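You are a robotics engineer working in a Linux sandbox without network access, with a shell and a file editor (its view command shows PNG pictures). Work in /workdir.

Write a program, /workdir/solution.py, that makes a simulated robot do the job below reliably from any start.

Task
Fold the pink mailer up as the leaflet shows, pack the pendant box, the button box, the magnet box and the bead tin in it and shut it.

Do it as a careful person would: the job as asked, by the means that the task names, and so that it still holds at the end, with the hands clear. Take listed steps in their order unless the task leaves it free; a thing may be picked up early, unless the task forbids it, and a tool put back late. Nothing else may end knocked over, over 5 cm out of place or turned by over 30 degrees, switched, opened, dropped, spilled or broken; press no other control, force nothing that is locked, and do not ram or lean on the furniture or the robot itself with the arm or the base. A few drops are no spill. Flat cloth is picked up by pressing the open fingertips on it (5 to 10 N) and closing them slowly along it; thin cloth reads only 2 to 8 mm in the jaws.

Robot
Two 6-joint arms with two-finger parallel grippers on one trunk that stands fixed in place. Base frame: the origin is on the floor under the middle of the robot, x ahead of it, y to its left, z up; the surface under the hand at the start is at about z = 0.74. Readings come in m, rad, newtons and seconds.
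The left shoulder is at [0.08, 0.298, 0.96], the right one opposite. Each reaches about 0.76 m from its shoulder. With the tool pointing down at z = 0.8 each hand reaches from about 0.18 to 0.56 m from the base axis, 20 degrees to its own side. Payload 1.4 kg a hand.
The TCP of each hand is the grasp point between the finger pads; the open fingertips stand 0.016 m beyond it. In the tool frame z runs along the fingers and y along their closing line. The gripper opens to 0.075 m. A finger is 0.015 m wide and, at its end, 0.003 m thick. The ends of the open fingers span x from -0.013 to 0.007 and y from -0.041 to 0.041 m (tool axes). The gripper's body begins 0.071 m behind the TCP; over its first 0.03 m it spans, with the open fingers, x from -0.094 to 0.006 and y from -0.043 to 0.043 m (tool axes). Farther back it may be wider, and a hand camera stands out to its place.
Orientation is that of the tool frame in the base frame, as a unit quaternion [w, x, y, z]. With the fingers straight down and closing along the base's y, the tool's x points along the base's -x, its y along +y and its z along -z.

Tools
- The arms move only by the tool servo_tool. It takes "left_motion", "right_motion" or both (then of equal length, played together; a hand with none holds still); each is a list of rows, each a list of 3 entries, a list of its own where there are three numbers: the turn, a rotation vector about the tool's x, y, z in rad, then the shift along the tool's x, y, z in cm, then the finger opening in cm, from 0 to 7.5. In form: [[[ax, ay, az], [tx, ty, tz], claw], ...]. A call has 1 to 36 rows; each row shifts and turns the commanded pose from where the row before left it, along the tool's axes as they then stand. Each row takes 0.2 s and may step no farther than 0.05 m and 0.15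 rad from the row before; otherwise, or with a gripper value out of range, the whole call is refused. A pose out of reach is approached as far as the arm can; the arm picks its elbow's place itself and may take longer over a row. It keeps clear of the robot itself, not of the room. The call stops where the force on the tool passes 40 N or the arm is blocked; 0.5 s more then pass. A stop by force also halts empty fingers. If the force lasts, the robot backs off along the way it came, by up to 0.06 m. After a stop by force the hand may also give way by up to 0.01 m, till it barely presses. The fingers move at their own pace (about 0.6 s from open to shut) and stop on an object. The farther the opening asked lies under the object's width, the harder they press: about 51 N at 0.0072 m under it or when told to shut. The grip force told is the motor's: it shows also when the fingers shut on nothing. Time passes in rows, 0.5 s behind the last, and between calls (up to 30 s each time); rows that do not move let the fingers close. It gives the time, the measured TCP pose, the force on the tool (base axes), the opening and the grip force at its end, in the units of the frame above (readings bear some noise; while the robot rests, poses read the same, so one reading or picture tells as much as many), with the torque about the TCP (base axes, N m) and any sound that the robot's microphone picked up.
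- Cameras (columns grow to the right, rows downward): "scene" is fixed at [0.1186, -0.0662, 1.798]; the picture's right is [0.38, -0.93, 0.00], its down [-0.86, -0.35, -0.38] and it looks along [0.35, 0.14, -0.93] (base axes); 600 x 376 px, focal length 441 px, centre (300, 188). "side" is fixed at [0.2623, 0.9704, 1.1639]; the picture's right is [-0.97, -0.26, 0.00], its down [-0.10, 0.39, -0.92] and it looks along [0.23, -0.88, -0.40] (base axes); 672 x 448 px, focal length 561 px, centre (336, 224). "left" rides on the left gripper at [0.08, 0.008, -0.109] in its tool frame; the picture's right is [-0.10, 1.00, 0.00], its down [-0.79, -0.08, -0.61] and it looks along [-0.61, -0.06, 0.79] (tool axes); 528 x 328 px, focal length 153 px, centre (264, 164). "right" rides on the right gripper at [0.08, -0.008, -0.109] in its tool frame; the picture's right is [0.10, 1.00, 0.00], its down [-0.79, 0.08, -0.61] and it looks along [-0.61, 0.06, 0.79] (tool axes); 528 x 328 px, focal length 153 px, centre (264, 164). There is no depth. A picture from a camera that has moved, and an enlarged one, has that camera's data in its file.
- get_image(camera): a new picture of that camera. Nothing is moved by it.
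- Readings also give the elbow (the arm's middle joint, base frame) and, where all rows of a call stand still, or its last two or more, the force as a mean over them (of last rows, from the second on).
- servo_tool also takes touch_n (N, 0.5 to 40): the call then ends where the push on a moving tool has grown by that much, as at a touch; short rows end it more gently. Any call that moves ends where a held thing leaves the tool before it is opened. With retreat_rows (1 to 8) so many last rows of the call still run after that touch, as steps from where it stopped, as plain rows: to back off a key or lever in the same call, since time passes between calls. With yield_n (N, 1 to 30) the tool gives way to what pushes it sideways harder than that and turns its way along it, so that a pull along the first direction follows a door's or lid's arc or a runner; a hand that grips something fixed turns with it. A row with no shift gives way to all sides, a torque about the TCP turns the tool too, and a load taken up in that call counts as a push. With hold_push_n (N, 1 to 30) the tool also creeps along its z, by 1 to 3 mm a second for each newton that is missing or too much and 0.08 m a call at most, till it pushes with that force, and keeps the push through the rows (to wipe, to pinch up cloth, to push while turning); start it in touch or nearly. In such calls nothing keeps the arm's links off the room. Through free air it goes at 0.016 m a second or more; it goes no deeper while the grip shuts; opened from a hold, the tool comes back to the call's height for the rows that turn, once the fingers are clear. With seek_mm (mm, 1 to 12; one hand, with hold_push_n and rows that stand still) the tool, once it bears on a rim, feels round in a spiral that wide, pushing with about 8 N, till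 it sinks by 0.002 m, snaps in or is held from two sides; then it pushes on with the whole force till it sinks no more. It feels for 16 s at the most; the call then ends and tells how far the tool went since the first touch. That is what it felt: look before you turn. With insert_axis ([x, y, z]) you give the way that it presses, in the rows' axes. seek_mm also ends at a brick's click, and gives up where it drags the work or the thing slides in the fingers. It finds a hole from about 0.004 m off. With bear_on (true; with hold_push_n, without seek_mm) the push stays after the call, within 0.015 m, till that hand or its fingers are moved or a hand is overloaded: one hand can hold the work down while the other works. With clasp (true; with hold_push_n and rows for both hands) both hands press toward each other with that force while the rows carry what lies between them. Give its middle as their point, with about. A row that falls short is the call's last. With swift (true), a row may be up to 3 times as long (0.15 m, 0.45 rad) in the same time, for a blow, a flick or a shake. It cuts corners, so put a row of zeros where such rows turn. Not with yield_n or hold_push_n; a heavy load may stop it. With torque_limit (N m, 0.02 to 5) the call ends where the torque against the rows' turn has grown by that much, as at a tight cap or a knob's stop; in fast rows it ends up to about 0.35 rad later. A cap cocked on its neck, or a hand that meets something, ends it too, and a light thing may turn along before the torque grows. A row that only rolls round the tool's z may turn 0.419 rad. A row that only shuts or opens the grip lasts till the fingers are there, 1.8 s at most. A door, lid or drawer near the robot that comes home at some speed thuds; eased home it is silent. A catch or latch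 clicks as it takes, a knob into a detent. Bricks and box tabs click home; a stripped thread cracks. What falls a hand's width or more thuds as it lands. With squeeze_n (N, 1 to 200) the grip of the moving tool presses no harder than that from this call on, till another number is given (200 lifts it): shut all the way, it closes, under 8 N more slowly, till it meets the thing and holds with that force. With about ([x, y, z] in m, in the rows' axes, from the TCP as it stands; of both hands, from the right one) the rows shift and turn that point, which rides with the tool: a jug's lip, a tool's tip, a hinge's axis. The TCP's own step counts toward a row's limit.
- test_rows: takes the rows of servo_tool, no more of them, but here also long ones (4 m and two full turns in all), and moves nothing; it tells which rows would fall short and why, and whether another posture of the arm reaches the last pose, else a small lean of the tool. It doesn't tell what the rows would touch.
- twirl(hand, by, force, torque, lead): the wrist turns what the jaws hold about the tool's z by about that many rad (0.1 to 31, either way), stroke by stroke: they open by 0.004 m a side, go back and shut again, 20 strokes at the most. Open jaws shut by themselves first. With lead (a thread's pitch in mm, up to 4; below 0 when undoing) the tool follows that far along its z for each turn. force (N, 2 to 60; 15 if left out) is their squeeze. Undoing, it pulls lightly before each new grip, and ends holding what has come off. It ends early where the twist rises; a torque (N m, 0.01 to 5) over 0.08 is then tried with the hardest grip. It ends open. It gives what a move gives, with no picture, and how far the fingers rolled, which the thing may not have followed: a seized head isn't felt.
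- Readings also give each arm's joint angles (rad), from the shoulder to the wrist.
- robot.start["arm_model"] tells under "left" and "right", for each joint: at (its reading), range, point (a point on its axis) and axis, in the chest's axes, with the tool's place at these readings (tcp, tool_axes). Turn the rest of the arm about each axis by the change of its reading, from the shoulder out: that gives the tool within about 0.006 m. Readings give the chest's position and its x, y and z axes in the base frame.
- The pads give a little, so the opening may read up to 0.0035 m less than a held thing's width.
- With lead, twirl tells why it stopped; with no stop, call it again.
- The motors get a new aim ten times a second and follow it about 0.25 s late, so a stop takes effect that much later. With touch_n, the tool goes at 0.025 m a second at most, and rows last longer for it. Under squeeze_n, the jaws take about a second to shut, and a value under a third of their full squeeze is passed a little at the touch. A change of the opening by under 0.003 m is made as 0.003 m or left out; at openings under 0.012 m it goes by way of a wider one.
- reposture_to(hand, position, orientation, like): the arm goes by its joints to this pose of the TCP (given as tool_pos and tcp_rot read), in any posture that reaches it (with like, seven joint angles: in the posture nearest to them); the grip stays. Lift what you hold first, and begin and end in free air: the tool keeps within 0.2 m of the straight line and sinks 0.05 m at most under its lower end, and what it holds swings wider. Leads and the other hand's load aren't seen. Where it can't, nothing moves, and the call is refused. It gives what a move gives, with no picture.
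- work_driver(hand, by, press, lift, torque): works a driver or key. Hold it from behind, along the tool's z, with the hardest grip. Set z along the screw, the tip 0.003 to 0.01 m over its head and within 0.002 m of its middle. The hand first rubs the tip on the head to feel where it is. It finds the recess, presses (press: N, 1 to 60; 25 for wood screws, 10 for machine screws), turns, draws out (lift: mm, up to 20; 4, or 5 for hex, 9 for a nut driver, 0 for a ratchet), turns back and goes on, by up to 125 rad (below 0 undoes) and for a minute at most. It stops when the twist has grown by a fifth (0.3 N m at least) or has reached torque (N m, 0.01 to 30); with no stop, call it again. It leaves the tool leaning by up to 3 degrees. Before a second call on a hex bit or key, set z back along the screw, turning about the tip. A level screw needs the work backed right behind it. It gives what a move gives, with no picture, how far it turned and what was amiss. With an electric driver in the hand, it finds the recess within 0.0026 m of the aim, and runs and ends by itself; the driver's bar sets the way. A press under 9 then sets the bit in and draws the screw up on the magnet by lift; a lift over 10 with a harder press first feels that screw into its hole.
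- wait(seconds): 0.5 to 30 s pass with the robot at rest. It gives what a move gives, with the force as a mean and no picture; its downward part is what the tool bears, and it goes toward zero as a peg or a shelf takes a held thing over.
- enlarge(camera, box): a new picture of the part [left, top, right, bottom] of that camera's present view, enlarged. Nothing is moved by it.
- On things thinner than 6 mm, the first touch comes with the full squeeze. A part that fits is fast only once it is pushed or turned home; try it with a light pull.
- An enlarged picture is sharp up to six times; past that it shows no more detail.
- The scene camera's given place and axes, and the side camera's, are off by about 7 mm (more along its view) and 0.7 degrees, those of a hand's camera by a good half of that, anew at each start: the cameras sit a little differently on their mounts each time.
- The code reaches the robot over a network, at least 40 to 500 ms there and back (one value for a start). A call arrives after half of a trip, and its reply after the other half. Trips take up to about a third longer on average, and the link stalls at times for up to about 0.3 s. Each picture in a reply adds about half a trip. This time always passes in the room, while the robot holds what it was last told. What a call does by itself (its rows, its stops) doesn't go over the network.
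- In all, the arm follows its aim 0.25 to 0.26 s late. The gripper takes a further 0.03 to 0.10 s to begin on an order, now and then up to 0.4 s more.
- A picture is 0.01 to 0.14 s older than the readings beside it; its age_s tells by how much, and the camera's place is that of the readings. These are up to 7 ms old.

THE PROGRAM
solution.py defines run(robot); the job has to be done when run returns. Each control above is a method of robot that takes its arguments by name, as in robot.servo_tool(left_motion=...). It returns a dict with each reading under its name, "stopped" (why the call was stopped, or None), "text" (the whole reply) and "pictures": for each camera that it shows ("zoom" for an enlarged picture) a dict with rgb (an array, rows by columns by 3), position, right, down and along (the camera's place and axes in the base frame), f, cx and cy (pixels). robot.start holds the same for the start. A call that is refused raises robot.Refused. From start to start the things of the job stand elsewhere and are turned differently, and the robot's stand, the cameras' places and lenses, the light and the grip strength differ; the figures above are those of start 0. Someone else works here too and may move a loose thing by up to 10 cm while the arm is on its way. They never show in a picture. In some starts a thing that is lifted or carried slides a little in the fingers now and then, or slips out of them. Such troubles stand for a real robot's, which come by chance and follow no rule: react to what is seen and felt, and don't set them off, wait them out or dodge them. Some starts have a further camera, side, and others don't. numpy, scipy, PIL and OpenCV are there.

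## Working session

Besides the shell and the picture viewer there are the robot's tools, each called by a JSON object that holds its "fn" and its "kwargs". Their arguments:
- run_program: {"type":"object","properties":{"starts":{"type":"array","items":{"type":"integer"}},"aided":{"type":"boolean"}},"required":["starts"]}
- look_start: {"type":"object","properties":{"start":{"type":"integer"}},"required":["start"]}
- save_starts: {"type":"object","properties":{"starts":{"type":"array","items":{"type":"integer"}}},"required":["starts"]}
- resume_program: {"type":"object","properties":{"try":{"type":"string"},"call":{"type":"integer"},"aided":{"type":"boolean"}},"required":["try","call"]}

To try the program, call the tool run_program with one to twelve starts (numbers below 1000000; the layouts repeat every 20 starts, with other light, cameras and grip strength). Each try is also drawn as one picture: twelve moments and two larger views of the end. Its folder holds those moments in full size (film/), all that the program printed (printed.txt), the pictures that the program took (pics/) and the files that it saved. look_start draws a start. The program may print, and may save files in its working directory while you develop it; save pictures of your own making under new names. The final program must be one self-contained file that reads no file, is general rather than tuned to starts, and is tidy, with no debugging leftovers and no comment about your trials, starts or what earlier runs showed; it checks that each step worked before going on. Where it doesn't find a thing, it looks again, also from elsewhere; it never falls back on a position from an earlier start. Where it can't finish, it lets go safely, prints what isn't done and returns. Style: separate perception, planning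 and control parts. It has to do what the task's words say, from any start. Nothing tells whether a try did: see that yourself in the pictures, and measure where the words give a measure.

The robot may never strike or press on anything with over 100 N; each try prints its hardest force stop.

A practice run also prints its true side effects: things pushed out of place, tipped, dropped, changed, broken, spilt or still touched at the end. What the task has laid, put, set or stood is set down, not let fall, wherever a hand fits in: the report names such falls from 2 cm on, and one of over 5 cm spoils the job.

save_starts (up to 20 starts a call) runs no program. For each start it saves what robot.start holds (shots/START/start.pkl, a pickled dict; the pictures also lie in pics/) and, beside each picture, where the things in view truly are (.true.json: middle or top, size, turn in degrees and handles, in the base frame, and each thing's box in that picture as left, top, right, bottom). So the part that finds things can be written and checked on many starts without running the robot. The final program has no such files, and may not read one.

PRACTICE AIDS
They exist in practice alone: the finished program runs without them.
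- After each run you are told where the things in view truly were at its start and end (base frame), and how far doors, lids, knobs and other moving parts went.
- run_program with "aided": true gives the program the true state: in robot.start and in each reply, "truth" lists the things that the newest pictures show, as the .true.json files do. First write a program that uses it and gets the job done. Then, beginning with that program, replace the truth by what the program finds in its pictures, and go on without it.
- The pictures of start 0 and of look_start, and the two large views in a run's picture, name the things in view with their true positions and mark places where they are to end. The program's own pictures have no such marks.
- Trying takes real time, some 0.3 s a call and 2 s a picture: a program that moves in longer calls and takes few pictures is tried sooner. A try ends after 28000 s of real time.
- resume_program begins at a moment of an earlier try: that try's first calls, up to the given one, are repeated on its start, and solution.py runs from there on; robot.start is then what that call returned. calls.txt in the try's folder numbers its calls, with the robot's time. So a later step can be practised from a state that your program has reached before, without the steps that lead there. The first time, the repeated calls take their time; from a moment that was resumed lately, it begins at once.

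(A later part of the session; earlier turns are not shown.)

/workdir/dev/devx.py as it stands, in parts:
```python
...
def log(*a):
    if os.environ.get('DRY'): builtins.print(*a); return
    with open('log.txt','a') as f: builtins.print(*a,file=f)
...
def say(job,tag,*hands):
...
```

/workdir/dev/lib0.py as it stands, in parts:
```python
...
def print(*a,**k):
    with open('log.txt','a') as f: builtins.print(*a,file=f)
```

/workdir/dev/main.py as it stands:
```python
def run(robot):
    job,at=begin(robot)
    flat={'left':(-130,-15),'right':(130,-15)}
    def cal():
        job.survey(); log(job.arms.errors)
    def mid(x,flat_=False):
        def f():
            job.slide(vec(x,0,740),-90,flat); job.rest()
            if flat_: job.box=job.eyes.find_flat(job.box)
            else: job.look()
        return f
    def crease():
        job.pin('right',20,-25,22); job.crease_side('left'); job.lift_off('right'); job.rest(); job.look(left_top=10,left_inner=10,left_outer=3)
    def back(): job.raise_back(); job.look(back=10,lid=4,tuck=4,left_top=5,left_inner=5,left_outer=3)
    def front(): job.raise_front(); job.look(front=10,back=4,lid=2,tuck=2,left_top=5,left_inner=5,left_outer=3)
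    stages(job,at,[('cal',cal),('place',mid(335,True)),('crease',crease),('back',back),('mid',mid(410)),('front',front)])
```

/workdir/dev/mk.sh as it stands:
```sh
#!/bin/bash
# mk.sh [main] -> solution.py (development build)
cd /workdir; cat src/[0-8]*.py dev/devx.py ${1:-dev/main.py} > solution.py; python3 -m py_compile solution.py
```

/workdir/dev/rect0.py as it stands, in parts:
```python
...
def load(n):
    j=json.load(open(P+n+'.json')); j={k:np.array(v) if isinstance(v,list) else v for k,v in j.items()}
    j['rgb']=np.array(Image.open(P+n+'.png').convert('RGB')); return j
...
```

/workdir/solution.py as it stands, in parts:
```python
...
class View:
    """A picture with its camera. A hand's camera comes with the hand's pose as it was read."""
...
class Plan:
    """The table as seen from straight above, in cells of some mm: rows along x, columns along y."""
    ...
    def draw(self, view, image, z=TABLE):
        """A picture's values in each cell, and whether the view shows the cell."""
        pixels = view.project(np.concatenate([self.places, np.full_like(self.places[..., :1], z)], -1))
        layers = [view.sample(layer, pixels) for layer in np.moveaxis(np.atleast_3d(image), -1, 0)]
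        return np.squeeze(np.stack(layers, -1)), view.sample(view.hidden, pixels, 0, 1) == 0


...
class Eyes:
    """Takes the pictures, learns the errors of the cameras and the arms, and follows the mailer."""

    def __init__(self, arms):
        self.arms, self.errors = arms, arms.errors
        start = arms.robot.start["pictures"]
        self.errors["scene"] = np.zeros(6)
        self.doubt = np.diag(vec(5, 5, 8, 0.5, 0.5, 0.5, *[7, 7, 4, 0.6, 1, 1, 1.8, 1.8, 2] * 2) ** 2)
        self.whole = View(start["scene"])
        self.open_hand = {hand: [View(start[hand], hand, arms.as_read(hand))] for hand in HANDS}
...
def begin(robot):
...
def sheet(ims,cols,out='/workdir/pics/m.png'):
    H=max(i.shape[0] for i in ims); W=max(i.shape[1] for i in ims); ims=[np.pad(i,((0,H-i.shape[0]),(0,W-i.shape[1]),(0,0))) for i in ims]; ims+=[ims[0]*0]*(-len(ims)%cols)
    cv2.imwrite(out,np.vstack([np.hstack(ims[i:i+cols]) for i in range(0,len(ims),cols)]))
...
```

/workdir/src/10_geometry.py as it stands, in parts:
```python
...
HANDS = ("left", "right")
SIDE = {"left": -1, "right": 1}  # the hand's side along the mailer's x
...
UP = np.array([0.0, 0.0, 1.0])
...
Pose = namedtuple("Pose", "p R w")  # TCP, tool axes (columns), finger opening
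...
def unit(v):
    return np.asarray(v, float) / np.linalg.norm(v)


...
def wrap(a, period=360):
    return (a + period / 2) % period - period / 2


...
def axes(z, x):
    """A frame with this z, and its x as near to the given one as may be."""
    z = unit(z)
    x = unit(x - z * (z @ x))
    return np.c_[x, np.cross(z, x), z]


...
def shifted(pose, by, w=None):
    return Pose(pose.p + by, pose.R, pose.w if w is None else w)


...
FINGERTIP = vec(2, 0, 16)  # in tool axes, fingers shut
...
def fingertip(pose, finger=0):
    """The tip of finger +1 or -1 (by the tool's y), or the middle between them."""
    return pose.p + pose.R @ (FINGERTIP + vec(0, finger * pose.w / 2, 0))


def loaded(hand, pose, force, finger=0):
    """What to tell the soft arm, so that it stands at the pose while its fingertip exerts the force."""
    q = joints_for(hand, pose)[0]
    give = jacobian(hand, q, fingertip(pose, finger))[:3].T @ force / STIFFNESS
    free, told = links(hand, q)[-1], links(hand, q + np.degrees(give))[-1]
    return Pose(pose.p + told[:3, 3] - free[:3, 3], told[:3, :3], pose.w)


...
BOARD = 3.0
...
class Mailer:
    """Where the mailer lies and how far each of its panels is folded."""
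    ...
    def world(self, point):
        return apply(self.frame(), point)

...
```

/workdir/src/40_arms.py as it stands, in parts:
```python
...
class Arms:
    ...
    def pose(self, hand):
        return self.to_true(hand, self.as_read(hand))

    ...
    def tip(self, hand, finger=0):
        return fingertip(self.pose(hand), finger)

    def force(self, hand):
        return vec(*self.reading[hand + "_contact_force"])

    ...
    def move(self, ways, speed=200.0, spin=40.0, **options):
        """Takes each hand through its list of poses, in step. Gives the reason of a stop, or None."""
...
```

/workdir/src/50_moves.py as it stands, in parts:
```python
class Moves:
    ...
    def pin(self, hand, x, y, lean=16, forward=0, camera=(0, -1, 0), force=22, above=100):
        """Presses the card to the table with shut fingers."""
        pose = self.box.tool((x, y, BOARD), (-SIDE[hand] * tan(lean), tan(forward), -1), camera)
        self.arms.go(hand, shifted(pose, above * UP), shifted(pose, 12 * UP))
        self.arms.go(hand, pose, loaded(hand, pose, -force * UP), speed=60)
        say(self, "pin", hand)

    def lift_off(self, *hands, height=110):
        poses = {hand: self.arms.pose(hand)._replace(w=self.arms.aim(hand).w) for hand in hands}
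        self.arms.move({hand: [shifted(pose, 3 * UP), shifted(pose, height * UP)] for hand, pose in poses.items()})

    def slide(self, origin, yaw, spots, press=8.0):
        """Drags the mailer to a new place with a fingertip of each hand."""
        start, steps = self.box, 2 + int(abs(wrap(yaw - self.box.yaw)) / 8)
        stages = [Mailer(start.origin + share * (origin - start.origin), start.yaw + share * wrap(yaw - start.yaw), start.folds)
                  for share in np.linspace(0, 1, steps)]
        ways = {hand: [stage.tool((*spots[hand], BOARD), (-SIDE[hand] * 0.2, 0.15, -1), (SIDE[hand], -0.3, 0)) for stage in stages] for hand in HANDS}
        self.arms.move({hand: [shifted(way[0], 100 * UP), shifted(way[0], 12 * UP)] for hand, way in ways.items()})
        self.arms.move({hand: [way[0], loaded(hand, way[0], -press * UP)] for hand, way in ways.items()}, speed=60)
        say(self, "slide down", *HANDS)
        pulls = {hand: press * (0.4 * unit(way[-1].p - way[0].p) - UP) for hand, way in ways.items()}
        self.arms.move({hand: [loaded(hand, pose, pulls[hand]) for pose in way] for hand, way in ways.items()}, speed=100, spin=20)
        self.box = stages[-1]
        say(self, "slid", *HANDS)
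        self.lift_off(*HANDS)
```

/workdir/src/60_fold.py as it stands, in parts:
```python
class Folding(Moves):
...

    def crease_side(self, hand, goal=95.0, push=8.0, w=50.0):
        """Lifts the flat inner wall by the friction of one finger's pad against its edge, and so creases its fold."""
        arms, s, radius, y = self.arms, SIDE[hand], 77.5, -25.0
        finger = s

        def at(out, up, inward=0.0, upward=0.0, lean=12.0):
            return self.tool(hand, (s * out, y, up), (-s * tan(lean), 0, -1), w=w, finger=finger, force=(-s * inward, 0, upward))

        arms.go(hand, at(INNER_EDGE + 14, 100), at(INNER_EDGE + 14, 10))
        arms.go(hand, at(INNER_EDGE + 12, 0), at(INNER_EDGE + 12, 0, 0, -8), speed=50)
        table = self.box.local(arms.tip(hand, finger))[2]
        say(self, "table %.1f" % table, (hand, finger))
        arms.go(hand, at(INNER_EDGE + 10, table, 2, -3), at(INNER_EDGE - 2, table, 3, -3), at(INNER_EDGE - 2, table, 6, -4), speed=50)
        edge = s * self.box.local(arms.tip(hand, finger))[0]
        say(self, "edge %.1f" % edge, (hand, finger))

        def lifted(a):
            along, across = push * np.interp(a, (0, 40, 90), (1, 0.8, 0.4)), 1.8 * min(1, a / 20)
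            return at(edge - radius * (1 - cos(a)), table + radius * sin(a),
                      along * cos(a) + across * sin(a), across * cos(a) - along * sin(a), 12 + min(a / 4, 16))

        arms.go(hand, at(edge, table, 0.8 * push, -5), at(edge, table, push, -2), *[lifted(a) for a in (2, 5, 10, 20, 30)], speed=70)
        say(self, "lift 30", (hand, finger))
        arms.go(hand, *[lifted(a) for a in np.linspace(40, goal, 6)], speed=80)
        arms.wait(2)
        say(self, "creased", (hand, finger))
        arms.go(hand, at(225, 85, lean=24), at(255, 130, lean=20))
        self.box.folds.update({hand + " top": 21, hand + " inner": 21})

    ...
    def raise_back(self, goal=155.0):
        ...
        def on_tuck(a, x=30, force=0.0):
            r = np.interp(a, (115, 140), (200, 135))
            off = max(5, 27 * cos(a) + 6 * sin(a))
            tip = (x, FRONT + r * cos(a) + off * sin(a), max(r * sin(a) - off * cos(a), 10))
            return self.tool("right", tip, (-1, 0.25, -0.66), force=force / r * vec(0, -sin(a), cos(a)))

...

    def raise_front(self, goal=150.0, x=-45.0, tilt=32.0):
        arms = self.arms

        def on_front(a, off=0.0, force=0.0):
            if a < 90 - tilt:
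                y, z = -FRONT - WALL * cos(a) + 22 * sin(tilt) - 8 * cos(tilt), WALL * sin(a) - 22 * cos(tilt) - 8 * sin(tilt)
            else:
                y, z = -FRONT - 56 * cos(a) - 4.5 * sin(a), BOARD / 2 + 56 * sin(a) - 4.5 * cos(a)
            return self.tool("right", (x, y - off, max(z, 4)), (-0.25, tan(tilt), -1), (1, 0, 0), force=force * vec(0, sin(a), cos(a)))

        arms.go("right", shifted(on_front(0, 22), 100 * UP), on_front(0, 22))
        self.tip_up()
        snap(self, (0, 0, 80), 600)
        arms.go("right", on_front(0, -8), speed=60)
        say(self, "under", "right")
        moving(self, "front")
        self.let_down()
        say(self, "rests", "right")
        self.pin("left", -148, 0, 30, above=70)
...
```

{"fn": "run_program", "kwargs": {"starts": [16,8], "aided": true}}

```text
start 16: the program ran to its end; ended at 145 s after 90 calls; force stops 0; side effects: none; picture: runs/027_start16/film.png
truly, at the start (base frame, m): pink mailer middle [0.384, 0.004, 0.741], turned -94.0 degrees; pendant box middle [0.564, 0.199, 0.748], turned 64.0 degrees; pink mailer inside top [0.388, 0.003, 0.743], turned -94.0 degrees; button box middle [0.535, 0.317, 0.748], turned 130.0 degrees; magnet box middle [0.49, -0.245, 0.748], turned 169.0 degrees; bead tin middle [0.35, -0.351, 0.748], turned 58.0 degrees; pink mailer left inner wall middle [0.396, 0.208, 0.741], turned to 0.0 degrees (shut 90.0, open 0.0); pink mailer left wall top middle [0.394, 0.167, 0.741], turned to 0.0 degrees (shut 90.0, open 0.0); pink mailer right inner wall middle [0.371, -0.201, 0.741], turned to 0.0 degrees (shut 90.0, open 0.0); pink mailer left front ear middle [0.302, 0.112, 0.741], turned to -0.0 degrees (shut 90.0, open 0.0); pink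 mailer left outer wall middle [0.391, 0.125, 0.741], turned to -0.0 degrees (shut 90.0, open 0.0); pink mailer right wall top middle [0.374, -0.16, 0.741], turned to 0.0 degrees (shut 90.0, open 0.0)
truly, at the end (base frame, m): pink mailer middle [0.37, 0.004, 0.742], turned -90.0 degrees; pendant box middle [0.564, 0.199, 0.748], turned 64.0 degrees; pink mailer inside top [0.374, 0.004, 0.743], turned -90.0 degrees; button box middle [0.535, 0.317, 0.748], turned 130.0 degrees; magnet box middle [0.49, -0.245, 0.748], turned 169.0 degrees; bead tin middle [0.35, -0.351, 0.748], turned 58.0 degrees; pink mailer left inner wall middle [0.369, 0.209, 0.742], turned to 0.0 degrees (shut 90.0, open 0.0); pink mailer right inner wall middle [0.372, -0.201, 0.742], turned to 0.0 degrees (shut 90.0, open 0.0); pink mailer right wall top middle [0.372, -0.16, 0.742], turned to 0.8 degrees (shut 90.0, open 0.0); pink mailer left wall top middle [0.369, 0.168, 0.742], turned to 1.2 degrees (shut 90.0, open 0.0); pink mailer right outer wall middle [0.371, -0.118, 0.742], turned to -0.0 degrees (shut 90.0, open 0.0); pink mailer left outer wall middle [0.369, 0.126, 0.742], turned to -0.0 degrees (shut 90.0, open 0.0); pink mailer right back ear middle [0.46, -0.098, 0.742], turned to 0.2 degrees (shut 90.0, open 0.0); pink mailer left back ear middle [0.458, 0.108, 0.742], turned to 0.0 degrees (shut 90.0, open 0.0); pink mailer left front ear middle [0.281, 0.106, 0.742], turned to 0.1 degrees (shut 90.0, open 0.0); pink mailer right front ear middle [0.283, -0.1, 0.742], turned to 0.2 degrees (shut 90.0, open 0.0)
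truly, parts that move: pink mailer left inner wall turns from 90 (shut) to 0 (open) degrees: 0 at the start, -0.1 to 0.1 on the way, 0 at the end; pink mailer left wall top turns from 90 (shut) to 0 (open) degrees: 0 at the start, -0.1 to 1.5 on the way, 1.2 at the end; pink mailer right inner wall turns from 90 (shut) to 0 (open) degrees: 0 at the start, 0 to 0 on the way, 0 at the end; pink mailer left front ear turns from 90 (shut) to 0 (open) degrees: -0 at the start, -0 to 0.1 on the way, 0.1 at the end; pink mailer left outer wall turns from 90 (shut) to 0 (open) degrees: -0 at the start, -0.1 to 0.1 on the way, -0 at the end; pink mailer right wall top turns from 90 (shut) to 0 (open) degrees: 0 at the start, 0 to 1 on the way, 0.8 at the end; pink mailer right outer wall turns from 90 (shut) to 0 (open) degrees: -0 at the start, -0.1 to 0.1 on the way, -0 at the end; pink mailer right front ear turns from 90 (shut) to 0 (open) degrees: -0 at the start, -0 to 0.2 on the way, 0.2 at the end

start 8: the program ran to its end; ended at 145 s after 91 calls; force stops 0; side effects: none; picture: runs/027_start8/film.png
truly, at the start (base frame, m): pink mailer middle [0.408, 0.005, 0.741], turned -100.0 degrees; pendant box middle [0.561, 0.236, 0.748], turned 86.0 degrees; pink mailer inside top [0.412, 0.004, 0.743], turned -100.0 degrees; button box middle [0.403, 0.33, 0.748], turned 65.0 degrees; magnet box middle [0.493, -0.251, 0.748], turned 35.0 degrees; bead tin middle [0.327, -0.318, 0.748], turned 131.0 degrees; pink mailer right front ear middle [0.303, -0.081, 0.741], turned to -0.0 degrees (shut 90.0, open 0.0); pink mailer right wall top middle [0.38, -0.156, 0.741], turned to 0.0 degrees (shut 90.0, open 0.0); pink mailer right inner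 wall middle [0.373, -0.197, 0.741], turned to 0.0 degrees (shut 90.0, open 0.0); pink mailer right outer wall middle [0.387, -0.115, 0.741], turned to -0.0 degrees (shut 90.0, open 0.0); pink mailer front wall middle [0.319, 0.021, 0.741], turned to -0.0 degrees (shut 90.0, open 0.0); pink mailer right back ear middle [0.477, -0.111, 0.741], turned to 0.0 degrees (shut 90.0, open 0.0); pink mailer back wall middle [0.497, -0.01, 0.741], turned to -0.0 degrees (shut 90.0, open 0.0); pink mailer right lid wing middle [0.565, -0.124, 0.741], turned to 0.0 degrees (shut 90.0, open 0.0); pink mailer left inner wall middle [0.443, 0.207, 0.741], turned to 0.0 degrees (shut 90.0, open 0.0); pink mailer left front ear middle [0.338, 0.122, 0.741], turned to -0.0 degrees (shut 90.0, open 0.0)
truly, at the end (base frame, m): pink mailer middle [0.365, 0.01, 0.742], turned -93.0 degrees; pendant box middle [0.561, 0.236, 0.748], turned 86.0 degrees; pink mailer inside top [0.369, 0.01, 0.743], turned -93.0 degrees; button box middle [0.403, 0.33, 0.748], turned 65.0 degrees; magnet box middle [0.493, -0.251, 0.748], turned 35.0 degrees; bead tin middle [0.327, -0.318, 0.748], turned 131.0 degrees; pink mailer right inner wall middle [0.356, -0.194, 0.742], turned to 0.0 degrees (shut 90.0, open 0.0); pink mailer left inner wall middle [0.375, 0.215, 0.742], turned to 0.1 degrees (shut 90.0, open 0.0); pink mailer right wall top middle [0.358, -0.154, 0.742], turned to 0.8 degrees (shut 90.0, open 0.0); pink mailer left wall top middle [0.373, 0.174, 0.742], turned to 1.2 degrees (shut 90.0, open 0.0); pink mailer right outer wall middle [0.36, -0.112, 0.742], turned to -0.0 degrees (shut 90.0, open 0.0); pink mailer left outer wall middle [0.371, 0.132, 0.742], turned to -0.0 degrees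 (shut 90.0, open 0.0); pink mailer right back ear middle [0.449, -0.097, 0.742], turned to 0.1 degrees (shut 90.0, open 0.0); pink mailer left back ear middle [0.459, 0.109, 0.742], turned to 0.0 degrees (shut 90.0, open 0.0); pink mailer left front ear middle [0.282, 0.117, 0.742], turned to 0.1 degrees (shut 90.0, open 0.0); pink mailer right front ear middle [0.272, -0.088, 0.742], turned to 0.3 degrees (shut 90.0, open 0.0)
truly, parts that move: pink mailer right front ear turns from 90 (shut) to 0 (open) degrees: -0 at the start, -0 to 0.3 on the way, 0.3 at the end; pink mailer right wall top turns from 90 (shut) to 0 (open) degrees: 0 at the start, 0 to 1.1 on the way, 0.8 at the end; pink mailer right inner wall turns from 90 (shut) to 0 (open) degrees: 0 at the start, 0 to 0 on the way, 0 at the end; pink mailer right outer wall turns from 90 (shut) to 0 (open) degrees: -0 at the start, -0.1 to -0 on the way, -0 at the end; pink mailer front wall turns from 90 (shut) to 0 (open) degrees: -0 at the start, -0.1 to 0.2 on the way, -0.1 at the end; pink mailer right back ear turns from 90 (shut) to 0 (open) degrees: 0 at the start, 0 to 0.1 on the way, 0.1 at the end; pink mailer back wall turns from 90 (shut) to 0 (open) degrees: -0 at the start, -0 to 0.1 on the way, 0 at the end; pink mailer right lid wing turns from 90 (shut) to 0 (open) degrees: 0 at the start, 0 to 0.1 on the way, 0 at the end
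```

```bash
cd /workdir; head -42 runs/027_start16/log.txt | cut -c1-220; echo; grep -A12 "checkpoint crease" runs/027_start8/log.txt | cut -c1-200
```

```text
== checkpoint cal call 0 t0
   see 5 (391,3,-93.5) sc 0.74 
   see 9 (391,3,-93.4) sc 0.66 
   see 13 (387,2,-93.4) sc 0.71 
   see 17 (388,2,-93.4) sc 0.77 
   see 21 (389,1,-93.5) sc 0.76 
{'left': array([16.7, -6.6,  1.7,  0.2, -0.6,  1.1,  1.4, -0.2, -2.4]), 'right': array([ 6.6,  4. ,  1.6,  0.2,  0.1, -0. ,  0.2, -1.4,  2.2]), 'scene': array([-11.1,   1.7,   1.9,  -0.4,   0.1,   0. ]), 'left mount': ar
== checkpoint place call 21 t21
23 t28 slide down |l -129,-16,4 lag -3,-7,-6 F 1,1,14 |r 130,-17,4 lag 3,-6,-5 F 1,-2,14 | 
24 t29 slid |l -129,-6,4 lag -9,-32,-7 F 0,4,8 |r 128,-4,4 lag 11,-34,-6 F 0,4,10 |box -1,21,2 -0 t0 | 
   see 29 (356,1,-90.5) sc 0.75 
== checkpoint crease call 29 t33
31 t40 pin |r 25,-28,1 lag 23,-1,-18 F 2,1,24 | 
33 t44 table 6.7 |l -256,-29,7 lag -4,9,-11 F -1,3,32 w49 | 
34 t46 edge 250.6 |l -251,-26,8 lag 24,2,-2 F -9,3,20 w51 | 
35 t48 lift 30 |l -227,-26,49 lag 0,0,2 F 0,1,-1 w50 | 
37 t53 creased |l -167,-25,81 lag 0,1,1 F 0,0,-1 w50 | 
   see 43 (356,1,-90.5) sc 0.81 miss [0. 0.] 0.0 
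== checkpoint back call 43 t59
46 t70 tipped |l -223,5,4 lag -2,-3,-4 F -2,-1,14 | 
48 t72 under |r 29,251,10 lag 1,0,0 F 1,-5,2 | 
49 t74 rests |r 29,251,10 lag 1,1,0 F -1,1,0 | 
51 t78 pin |l -144,0,2 lag -20,3,-18 F -1,2,22 | 
52 t80 back 45 |r 28,207,127 lag 0,0,0 F 0,3,0 | 
53 t83 back 95 |r 30,34,199 lag 0,1,0 F -1,3,0 | 
   [54] right hand out of reach, approached as far as the arm can: row 12 (row 12: the arm would meet the robot's body; short by 0.011 m and 0.0 rad)
54 t86 back 155 |r 32,-68,67 lag 0,0,0 F 0,1,2 | 
55 t90 dwelt |r 32,-68,67 lag 0,0,0 F 0,1,2 |l -144,-1,2 lag -21,4,-18 F -1,1,21 | 
   see 62 (356,1,-90.5) sc 0.73 miss [ 0.1 -0.3] -0.0 BW=88/0
== checkpoint mid call 62 t98
64 t104 slide down |l -131,-15,4 lag -2,-8,-5 F 0,0,17 |r 131,-16,4 lag 2,-7,-5 F 0,0,15 | 
65 t106 slid |l -135,-51,3 lag 6,44,-2 F -2,-11,25 |r 133,-48,3 lag -3,42,-2 F -2,-9,17 |box -1,-40,2 +0 t0 | 
   see 70 (415,2,-89.2) sc 0.06 miss [  1.  -43.6] -0.3 BW=88/0
== checkpoint front call 70 t109
   [71] right hand out of reach, approached as far as the arm can: row 11 (row 11: the arm would meet the robot's body; short by 0.005 m and 0.0 rad)
73 t119 tipped |l -222,5,4 lag -3,-3,-4 F -2,1,13 |box 1,-44,2 -0 t0 | 
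75 t122 under |r -45,-115,7 lag 0,-1,-3 F 2,-7,12 |box 1,-43,1 -0 t0 | 
76 t124 rests |r -46,-112,7 lag 1,-4,-3 F 2,-4,9 |box 0,-40,1 +1 t0 | 
78 t127 pin |l -151,0,1 lag -21,2,-21 F -3,1,25 |box 0,-40,2 -0 t0 | 
79 t129 front 50 |r -48,-83,43 lag -1,-2,2 F 1,0,0 |box 0,-40,2 -0 t0 | 
80 t131 front 105 |r -47,-30,61 lag 2,-2,0 F 2,-1,1 |box 0,-40,2 -0 t0 | 
81 t132 front 150 |r -43,-4,30 lag 1,-2,0 F 3,-1,1 |box 0,-40,2 -0 t0 | 

== checkpoint crease call 29 t33
31 t40 pin |r 23,-26,2 lag 25,-3,-20 F 1,1,24 | 
33 t44 table 6.5 |l -256,-29,7 lag -4,8,-11 F 0,1,29 w49 | 
34 t46 edge 251.3 |l -251,-25,7 lag 25,0,-1 F -9,2,19 w50 | 
35 t49 lift 30 |l -226,-27,50 lag -1,1,0 F 1,-1,0 w50 | 
37 t54 creased |l -166,-25,82 lag -2,1,0 F 0,1,-1 w50 | 
   see 43 (358,3,-91.5) sc 0.86 miss [0. 0.] 0.1 
== checkpoint back call 43 t59
46 t70 tipped |l -222,4,3 lag -3,-2,-3 F -1,1,6 | 
48 t73 under |r 30,253,11 lag 0,-1,-1 F 1,-5,2 | 
49 t74 rests |r 30,253,12 lag 0,-2,-2 F 0,-3,0 | 
51 t78 pin |l -144,0,1 lag -20,3,-18 F -3,1,21 | 
52 t80 back 45 |r 29,207,127 lag -1,0,0 F 0,2,0 | 
```

```bash
cd /workdir; cat > /tmp/t.py <<'E'
import sys,json; sys.path.insert(0,'/workdir')
from solution import *
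ims=[]
for n in range(20):
    s=pickle.load(open(f'shots/{n}/start.pkl','rb')); v=View(s['pictures']['scene']); P=Plan(3.0); im,ok=P.draw(v,v.rgb)
    im=np.ascontiguousarray(im[::-1,::-1,::-1].astype(np.uint8)); px=lambda x,y:(int((750-y)/3),int((950-x)/3))
    for x in (200,400,600,800): cv2.line(im,px(x,750),px(x,-700),(255,255,0),1)
    cv2.line(im,px(-50,0),px(950,0),(255,255,0),1)
    im=np.ascontiguousarray(im[10:310,45:445]); cv2.putText(im,str(n),(5,25),0,.8,(0,255,255),2); ims.append(im)
sheet(ims,5)
E
python3 /tmp/t.py
```

```text
(no output)
```

View /workdir/pics/m.png

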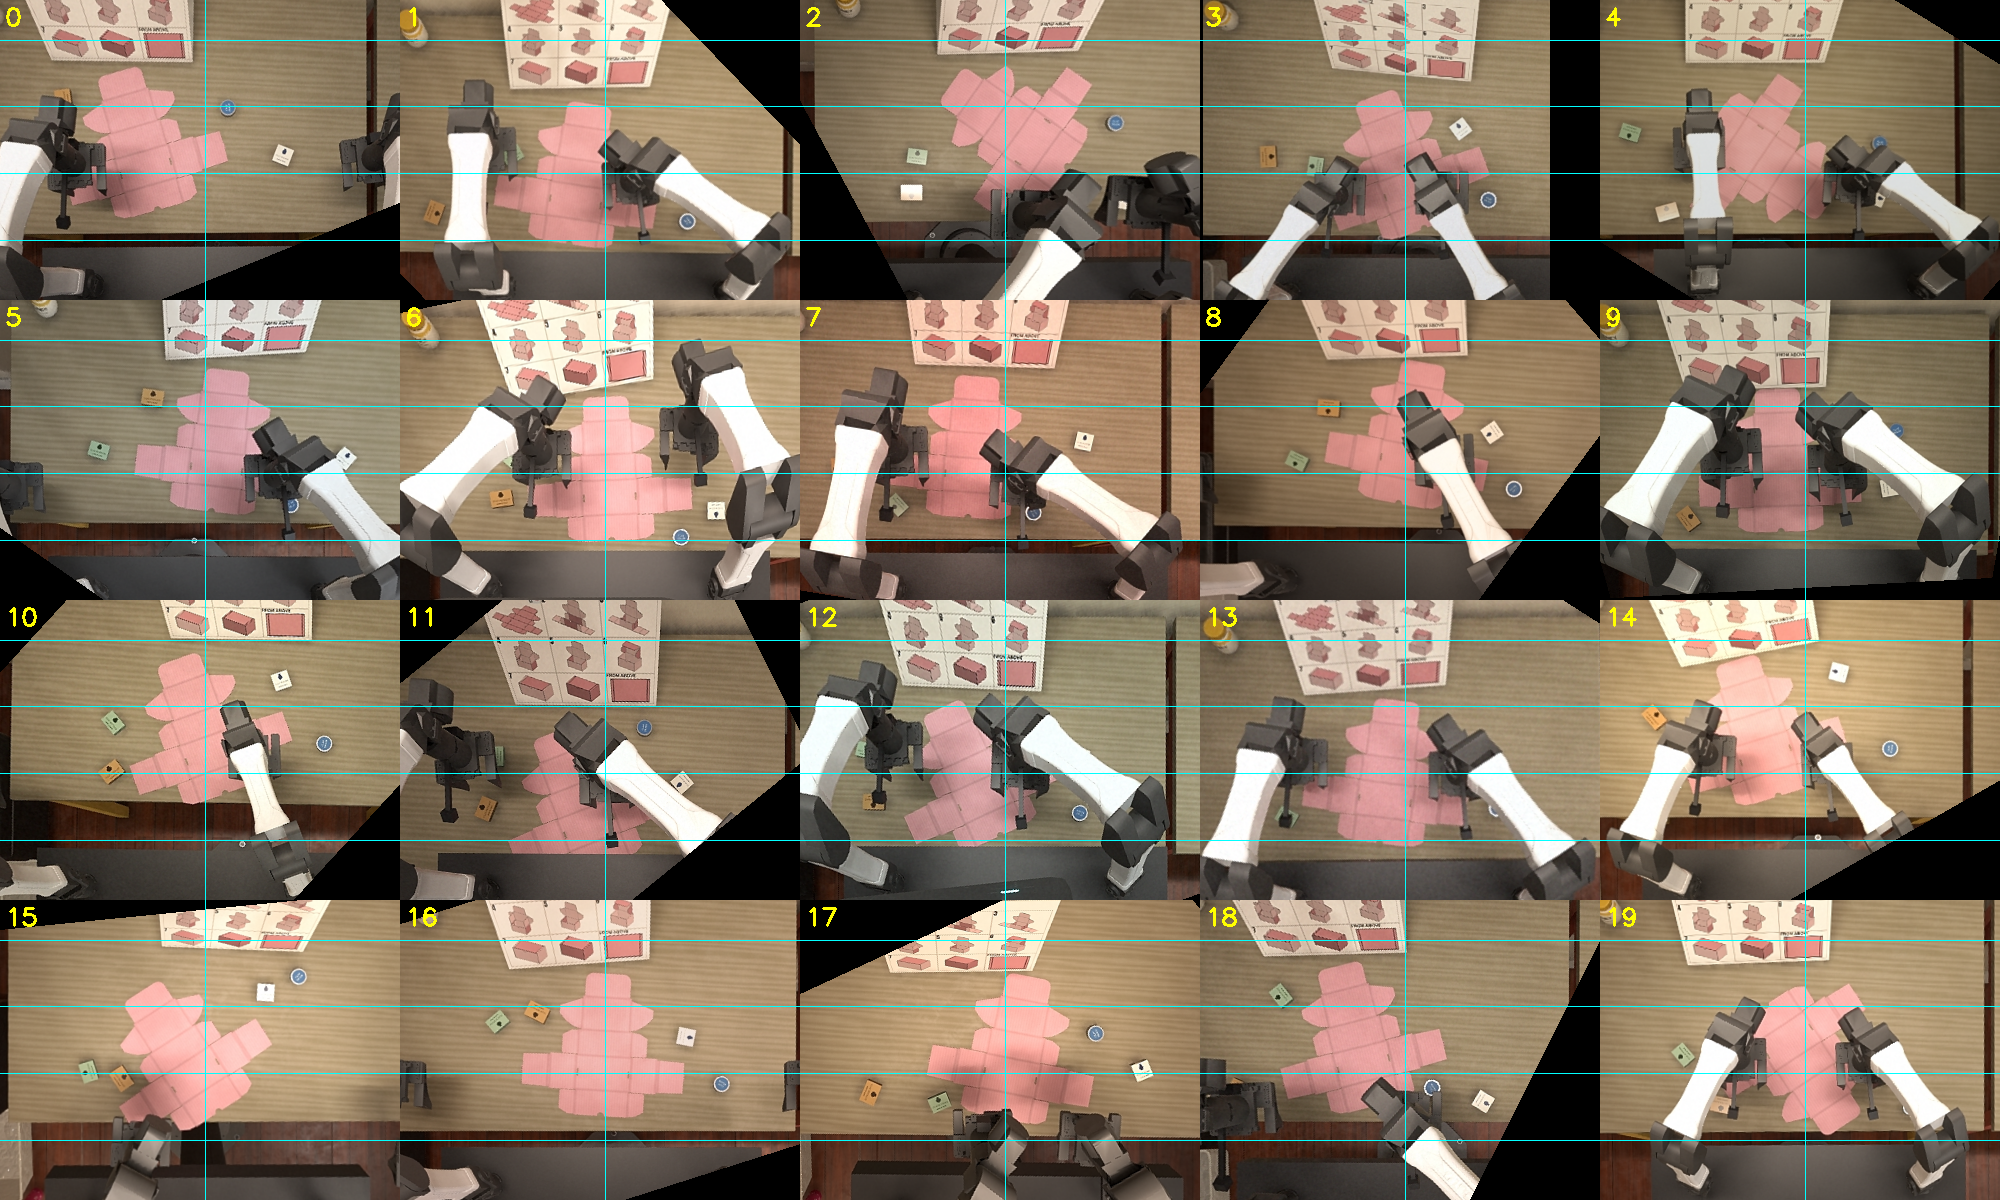

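```bash
cd /workdir; python3 - <<'E'
f=open('src/50_moves.py').read()
f=f[:f.index('    def slide(')]+'''    def slide(self, origin, yaw, spots, press=6.0):
        """Drags the mailer to a new place with a fingertip of each hand."""
        arms, start = self.arms, self.box
        swing = wrap(yaw - start.yaw)
        steps = 2 + int(max(abs(swing) / 12, np.linalg.norm(origin - start.origin) / 45))
        stages = [Mailer(start.origin + share * (origin - start.origin), start.yaw + share * swing, start.folds)
                  for share in np.linspace(0, 1, steps)]
        ways = {hand: [Pose(stage.world((*spots[hand], BOARD)), axes((0.1, 0.33 * s, -1), (-1, 0, 0)), 0.0) for stage in stages]
                for hand, s in SIDE.items()}
        ways = {hand: [shifted(pose, -pose.R @ FINGERTIP) for pose in way] for hand, way in ways.items()}
        arms.move({hand: [shifted(way[0], 100 * UP), shifted(way[0], 12 * UP)] for hand, way in ways.items()})
        arms.move({hand: [loaded(hand, way[0], -press / 2 * UP)] for hand, way in ways.items()}, speed=50)
        say(self, "slide down", *HANDS)
        bias = {hand: -1.5 * UP for hand in HANDS}
        for k in list(range(1, steps)) + [steps - 1] * 2:
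            misses = {hand: (fingertip(way[k]) - arms.tip(hand)) * (1, 1, 0) for hand, way in ways.items()}
            if k == steps - 1 and max(map(np.linalg.norm, misses.values())) < 4:
                break
            poses = {}
            for hand, way in ways.items():
                bias[hand] = bias[hand] + np.clip((arms.force(hand)[2] - press - 2) / 3.5, -2, 2) * UP
                poses[hand] = [loaded(hand, shifted(way[k], bias[hand] + 2 * UP), press * (0.45 * unit(way[k].p - way[k - 1].p) - UP))]
            arms.move(poses, speed=100)
            for hand, way in ways.items():
                bias[hand] = bias[hand] + np.clip(0.7 * (fingertip(way[k]) - arms.tip(hand)), -10, 10) * (1, 1, 0)
            self.box = stages[k]
            say(self, "slid", *HANDS)
        self.box = stages[-1]
        self.lift_off(*HANDS)
'''
open('src/50_moves.py','w').write(f)
f=open('src/60_fold.py').read()
f=f.replace("77.5, -25.0\n        finger = s","77.5, 0.0\n        finger = -s")
f=f.replace("r = np.interp(a, (115, 140), (200, 135))","r = np.interp(a, (105, 145), (198, 105))").replace('(-1, 0.25, -0.66), force=force / r','(-1, np.interp(a, (90, 150), (0.25, -0.2)), -0.7), force=force / r')
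f=f.replace("tilt=32.0","tilt=27.0").replace("shifted(on_front(0, 22), 100 * UP), on_front(0, 22))","shifted(on_front(0, 5), 100 * UP), shifted(on_front(0, 15), 20 * UP), on_front(0, 15))")
open('src/60_fold.py','w').write(f)
f=open('dev/main.py').read()
f=f.replace("flat={'left':(-130,-15),'right':(130,-15)}","flat={'left':(-148,-35),'right':(148,-35)}").replace("job.pin('right',20,-25,22)","job.pin('right',20,0,16)").replace("mid(410)","mid(420)")
open('dev/main.py','w').write(f)
f=open('dev/dry.py').read()
f=f.replace("(d-12,","(d-35,")
open('dev/dry.py','w').write(f)
E
dev/mk.sh; python3 dev/dry.py 384 4 -93 place,crease,back,mid,front
```

```text
{'left': array([0., 0., 0., 0., 0., 0., 0., 0., 0.]), 'right': array([0., 0., 0., 0., 0., 0., 0., 0., 0.])}
== place t10
== crease t21
== back t44
  !raise_back:841 r low 22 tool@16/16
  !tip_up:823 l LIW -9 f-@6/7
  !pin:744 l LWT -2 f-@4/4
== mid t79
  !slide:761 l LLW 2 tool@10/11; r RLW 2 tool@10/11
  !slide:762 l LWT 4 f+@2/2
== front t89
  !raise_front:872 r stand 35@13/13
  !tip_up:823 l LIW -9 f-@6/7
  !raise_front:875 r FW -6 f-@2/2
  !pin:744 l LWT -2 f+@2/4
time 119
```

```bash
cd /workdir; python3 - <<'E'
f=open('src/60_fold.py').read()
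f=f.replace("def crease_side(self, hand, goal","def crease_side(self, hand, y, goal").replace("arms, s, radius, y = self.arms, SIDE[hand], 77.5, 0.0","arms, s, radius = self.arms, SIDE[hand], 77.5")
open('src/60_fold.py','w').write(f)
f=open('dev/main.py').read()
f=f.replace("job.pin('right',20,0,16); job.crease_side('left')","job.pin('right',20,22,16); job.crease_side('left',22)")
open('dev/main.py','w').write(f)
E
dev/mk.sh
```

```text
(no output)
```

{"fn": "resume_program", "kwargs": {"try": "027_start16", "call": 21, "aided": true}}

```text
start 16: the program crashed; ended at 22 s after 0 calls; force stops 0; side effects: none; picture: runs/028_start16/film.png
truly, at the start (base frame, m): pink mailer middle [0.384, 0.004, 0.741], turned -94.0 degrees; pendant box middle [0.564, 0.199, 0.748], turned 64.0 degrees; pink mailer inside top [0.388, 0.003, 0.743], turned -94.0 degrees; button box middle [0.535, 0.317, 0.748], turned 130.0 degrees; magnet box middle [0.49, -0.245, 0.748], turned 169.0 degrees; bead tin middle [0.35, -0.351, 0.748], turned 58.0 degrees; pink mailer left inner wall middle [0.396, 0.208, 0.741], turned to 0.0 degrees (shut 90.0, open 0.0); pink mailer left wall top middle [0.394, 0.167, 0.741], turned to 0.0 degrees (shut 90.0, open 0.0); pink mailer right inner wall middle [0.371, -0.201, 0.741], turned to 0.0 degrees (shut 90.0, open 0.0); pink mailer left front ear middle [0.302, 0.112, 0.741], turned to -0.0 degrees (shut 90.0, open 0.0); pink mailer left outer wall middle [0.391, 0.125, 0.741], turned to -0.0 degrees (shut 90.0, open 0.0); pink mailer right wall top middle [0.374, -0.16, 0.741], turned to 0.0 degrees (shut 90.0, open 0.0)
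truly, at the end (base frame, m): pink mailer middle [0.384, 0.004, 0.741], turned -94.0 degrees; pendant box middle [0.564, 0.199, 0.748], turned 64.0 degrees; pink mailer inside top [0.388, 0.003, 0.743], turned -94.0 degrees; button box middle [0.535, 0.317, 0.748], turned 130.0 degrees; magnet box middle [0.49, -0.245, 0.748], turned 169.0 degrees; bead tin middle [0.35, -0.351, 0.748], turned 58.0 degrees; pink mailer right inner wall middle [0.371, -0.201, 0.741], turned to 0.0 degrees (shut 90.0, open 0.0); pink mailer right wall top middle [0.374, -0.16, 0.741], turned to 0.0 degrees (shut 90.0, open 0.0); pink mailer left inner wall middle [0.396, 0.208, 0.741], turned to 0.0 degrees (shut 90.0, open 0.0); pink mailer left wall top middle [0.394, 0.167, 0.741], turned to 0.0 degrees (shut 90.0, open 0.0); pink mailer left front ear middle [0.302, 0.112, 0.741], turned to -0.0 degrees (shut 90.0, open 0.0); pink mailer right outer wall middle [0.376, -0.118, 0.741], turned to -0.0 degrees (shut 90.0, open 0.0); pink mailer left outer wall middle [0.391, 0.125, 0.741], turned to -0.0 degrees (shut 90.0, open 0.0); pink mailer right front ear middle [0.289, -0.094, 0.741], turned to -0.0 degrees (shut 90.0, open 0.0); pink mailer right back ear middle [0.466, -0.104, 0.741], turned to 0.0 degrees (shut 90.0, open 0.0); pink mailer left back ear middle [0.478, 0.101, 0.741], turned to 0.0 degrees (shut 90.0, open 0.0)
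truly, parts that move: pink mailer left inner wall turns from 90 (shut) to 0 (open) degrees: 0 at the start, 0 to 0 on the way, 0 at the end; pink mailer left wall top turns from 90 (shut) to 0 (open) degrees: 0 at the start, 0 to 0 on the way, 0 at the end; pink mailer right inner wall turns from 90 (shut) to 0 (open) degrees: 0 at the start, 0 to 0 on the way, 0 at the end; pink mailer left front ear turns from 90 (shut) to 0 (open) degrees: -0 at the start, -0 to -0 on the way, -0 at the end; pink mailer left outer wall turns from 90 (shut) to 0 (open) degrees: -0 at the start, -0 to -0 on the way, -0 at the end; pink mailer right wall top turns from 90 (shut) to 0 (open) degrees: 0 at the start, 0 to 0 on the way, 0 at the end; pink mailer right outer wall turns from 90 (shut) to 0 (open) degrees: -0 at the start, -0 to -0 on the way, -0 at the end; pink mailer right front ear turns from 90 (shut) to 0 (open) degrees: -0 at the start, -0 to -0 on the way, -0 at the end
Traceback (most recent call last):
  File "solution.py", line 1024, in run
    job,at=begin(robot)
           ~~~~~^^^^^^^
  File "solution.py", line 989, in begin
    tt=float(f.split('_t')[-1][:-4])
ValueError: could not convert string to float: '/workdir/runs/024_start16/ck_080_earsL'
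```

```bash
cd /workdir; rm -f runs/02[0-6]*/ck_*.pkl; ls runs/027_start16/ck*; python3 - <<'E'
import sys; sys.path.insert(0,'/workdir')
import os; os.environ['START']='16'
from solution import *
s=pickle.load(open('shots/16/start.pkl','rb')); s['time']=22.
class R: start=s; Refused=Exception
os.environ['DRY']='1'
print(begin(R))
E
```

```text
runs/027_start16/ck_000_cal_t0.00.pkl
runs/027_start16/ck_021_place_t20.70.pkl
runs/027_start16/ck_029_crease_t32.70.pkl
runs/027_start16/ck_043_back_t59.10.pkl
runs/027_start16/ck_062_mid_t98.20.pkl
runs/027_start16/ck_070_front_t109.30.pkl
runs/027_start16/ck_090_end_t143.10.pkl
resumed at place 21
(<solution.Job object at 0x7f62eebeae40>, 'place')
```

{"fn": "resume_program", "kwargs": {"try": "027_start16", "call": 21, "aided": true}}

```text
start 16: the program ran to its end; ended at 149 s after 73 calls; force stops 0; side effects: none; picture: runs/029_start16/film.png
truly, at the start (base frame, m): pink mailer middle [0.384, 0.004, 0.741], turned -94.0 degrees; pendant box middle [0.564, 0.199, 0.748], turned 64.0 degrees; pink mailer inside top [0.388, 0.003, 0.743], turned -94.0 degrees; button box middle [0.535, 0.317, 0.748], turned 130.0 degrees; magnet box middle [0.49, -0.245, 0.748], turned 169.0 degrees; bead tin middle [0.35, -0.351, 0.748], turned 58.0 degrees; pink mailer left inner wall middle [0.396, 0.208, 0.741], turned to 0.0 degrees (shut 90.0, open 0.0); pink mailer left wall top middle [0.394, 0.167, 0.741], turned to 0.0 degrees (shut 90.0, open 0.0); pink mailer right inner wall middle [0.371, -0.201, 0.741], turned to 0.0 degrees (shut 90.0, open 0.0); pink mailer left front ear middle [0.302, 0.112, 0.741], turned to -0.0 degrees (shut 90.0, open 0.0); pink mailer left outer wall middle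 [0.391, 0.125, 0.741], turned to -0.0 degrees (shut 90.0, open 0.0); pink mailer right wall top middle [0.374, -0.16, 0.741], turned to 0.0 degrees (shut 90.0, open 0.0)
truly, at the end (base frame, m): pink mailer middle [0.406, 0.001, 0.742], turned -90.0 degrees; pendant box middle [0.564, 0.199, 0.748], turned 64.0 degrees; pink mailer inside top [0.41, 0.001, 0.743], turned -90.0 degrees; button box middle [0.535, 0.317, 0.748], turned 130.0 degrees; magnet box middle [0.49, -0.245, 0.748], turned 169.0 degrees; bead tin middle [0.35, -0.351, 0.748], turned 58.0 degrees; pink mailer left inner wall middle [0.406, 0.204, 0.752], turned to 9.9 degrees (shut 90.0, open 0.0); pink mailer right inner wall middle [0.405, -0.204, 0.742], turned to -0.0 degrees (shut 90.0, open 0.0); pink mailer left wall top middle [0.406, 0.164, 0.742], turned to 5.2 degrees (shut 90.0, open 0.0); pink mailer right wall top middle [0.405, -0.163, 0.742], turned to 0.5 degrees (shut 90.0, open 0.0); pink mailer left outer wall middle [0.406, 0.123, 0.741], turned to -0.0 degrees (shut 90.0, open 0.0); pink mailer right outer wall middle [0.405, -0.121, 0.741], turned to -0.0 degrees (shut 90.0, open 0.0); pink mailer left front ear middle [0.317, 0.104, 0.742], turned to 0.0 degrees (shut 90.0, open 0.0); pink mailer right front ear middle [0.317, -0.102, 0.742], turned to 0.0 degrees (shut 90.0, open 0.0); pink mailer left back ear middle [0.494, 0.103, 0.742], turned to 0.0 degrees (shut 90.0, open 0.0); pink mailer right back ear middle [0.494, -0.102, 0.742], turned to 0.0 degrees (shut 90.0, open 0.0)
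truly, parts that move: pink mailer left inner wall turns from 90 (shut) to 0 (open) degrees: 0 at the start, 0 to 61 on the way, 9.9 at the end; pink mailer left wall top turns from 90 (shut) to 0 (open) degrees: 0 at the start, 0 to 20 on the way, 5.2 at the end; pink mailer right inner wall turns from 90 (shut) to 0 (open) degrees: 0 at the start, 0 to 0 on the way, -0 at the end; pink mailer left front ear turns from 90 (shut) to 0 (open) degrees: -0 at the start, -0 to -0 on the way, 0 at the end; pink mailer left outer wall turns from 90 (shut) to 0 (open) degrees: -0 at the start, -1.2 to 13.6 on the way, -0 at the end; pink mailer right wall top turns from 90 (shut) to 0 (open) degrees: 0 at the start, 0 to 0.7 on the way, 0.5 at the end; pink mailer right outer wall turns from 90 (shut) to 0 (open) degrees: -0 at the start, -0.1 to 0.1 on the way, -0 at the end; pink mailer right front ear turns from 90 (shut) to 0 (open) degrees: -0 at the start, -0 to -0 on the way, 0 at the end
```

```bash
cd /workdir; cat > dev/lg.sh <<'E'
#!/bin/bash
# lg.sh [from-stage] : logs of the newest run
cd /workdir/runs; n=$(ls | tail -1 | cut -d_ -f1)
for d in ${n}_start*; do echo "#### $d"; if [ -n "$1" ]; then sed -n "/checkpoint $1/,\$p" $d/log.txt; else cat $d/log.txt; fi | sed 's/hand out of reach, approached as far as the arm can/OOR/; s/== checkpoint/==/' | cut -c1-200; done
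E
chmod +x dev/lg.sh; dev/lg.sh
```

```text
#### 029_start16
resumed at place 21
== place call 21 t22
23 t26 slide down |l -150,-36,4 lag -1,0,-3 F -3,-3,9 |r 148,-36,3 lag 2,1,-2 F 2,-1,9 | 
24 t27 slid |l -150,-22,4 lag -4,-30,-4 F -4,4,12 |r 148,-28,3 lag 8,-23,-4 F 2,5,12 |box 1,15,2 -1 t0 | 
25 t28 slid |l -149,-27,4 lag -6,-33,-2 F -5,6,12 |r 149,-29,4 lag 7,-27,-2 F 4,6,12 |box 2,15,2 -0 t0 | 
26 t29 slid |l -148,-35,5 lag -6,-30,-2 F -5,5,13 |r 149,-38,4 lag 6,-22,-2 F 2,4,8 |box 2,5,1 -0 t0 | 
   see 31 (340,-1,-91.1) sc 0.64 
== crease call 31 t34
33 t41 pin |r 23,19,1 lag 19,1,-16 F 3,0,26 | 
35 t45 table 1.1 |l -255,23,1 lag 0,3,-5 F -1,3,14 w50 | 
36 t47 edge 237.1 |l -237,23,2 lag 13,2,0 F -6,1,6 w50 | 
37 t49 lift 30 |l -226,23,38 lag 16,0,6 F -6,0,2 w50 | LI=15 LT=15
39 t54 creased |l -157,24,75 lag 5,-1,2 F -2,-1,0 w50 | LI=61 LT=20 LO=14
   see 45 (339,-1,-91.0) sc 0.63 miss [-0.   0.5] -0.1 LT=17/7 LI=17/31
== back call 45 t60
48 t71 tipped |l -222,5,4 lag -3,-3,-3 F -1,-1,12 |box -2,0,2 -0 t0 | LI=0 LT=0 LO=-1
50 t74 under |r 29,248,10 lag 1,1,0 F 1,-4,2 |box -2,0,2 -0 t0 | 
51 t75 rests |r 29,248,10 lag 1,1,0 F 0,-1,1 |box -2,0,2 -0 t0 | LI=11 LT=5
53 t79 pin |l -144,1,2 lag -20,2,-18 F -3,2,25 |box -2,0,1 -0 t0 | 
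54 t81 back 45 |r 26,205,126 lag 3,0,0 F 0,-1,-1 |box -2,0,1 -0 t0 | 
55 t84 back 95 |r 30,33,196 lag 0,2,1 F 0,1,1 |box -2,0,1 -0 t0 | 
56 t87 back 155 |r 32,-45,45 lag 0,1,0 F 0,2,-1 |box -2,0,1 -0 t0 | 
57 t91 dwelt |r 33,-45,45 lag 0,1,0 F 1,0,1 |l -144,1,2 lag -21,2,-17 F -3,1,24 |box -2,0,1 -0 t0 | 
   see 64 (339,0,-91.0) sc 0.51 miss [-0.3  0.5] -0.0 BW=87/0 LT=9/5 LI=9/11
== mid call 64 t100
66 t106 slide down |l -151,-34,4 lag 0,-2,-3 F -1,0,7 |r 149,-37,4 lag 1,2,-2 F 2,0,12 | 
67 t107 slid |l -152,-42,4 lag 1,20,-4 F -1,-4,8 |r 151,-45,4 lag 0,23,-2 F 1,-4,8 |box 1,-13,2 -1 t0 | 
68 t109 slid |l -149,-42,4 lag 0,24,-4 F -2,-4,9 |r 150,-36,3 lag 0,21,-2 F 3,-4,6 |box 1,-13,2 -0 t0 | LI=12
69 t110 slid |l -149,-38,4 lag 1,25,-4 F -3,-6,9 |r 149,-34,3 lag 0,19,-3 F 2,-4,9 |box 1,-10,2 -0 t0 | 
   see 74 (412,-2,-90.1) sc 0.65 miss [-0.2 -0. ] 0.0 BW=87/0 LT=9/5 LI=9/12
== front call 74 t114
77 t124 tipped |l -222,5,4 lag -4,-4,-4 F -1,0,11 | LI=0 LT=1
79 t126 under |r -42,-136,3 lag -3,18,1 F 3,-17,23 | 
80 t128 rests |r -42,-136,3 lag -3,18,1 F 3,-18,25 | LI=10 LT=4
82 t132 pin |l -151,0,1 lag -21,2,-21 F -4,2,24 | 
83 t133 front 50 |r -48,-86,43 lag -1,0,2 F 1,-1,-1 | 
84 t135 front 105 |r -47,-31,62 lag 1,0,-1 F 0,0,-1 | 
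85 t137 front 150 |r -43,-6,32 lag 1,2,0 F 1,0,0 | 
87 t140 dwelt |r -46,-4,34 lag 2,1,-1 F 0,0,0 |l -150,0,1 lag -21,3,-21 F -2,1,24 | 
   see 94 (411,-2,-90.0) sc 0.34 miss [-0.4  0.5] -0.0 FW=90/0 BW=85/-0 LT=6/5 LI=5/10
== end call 94 t148
```

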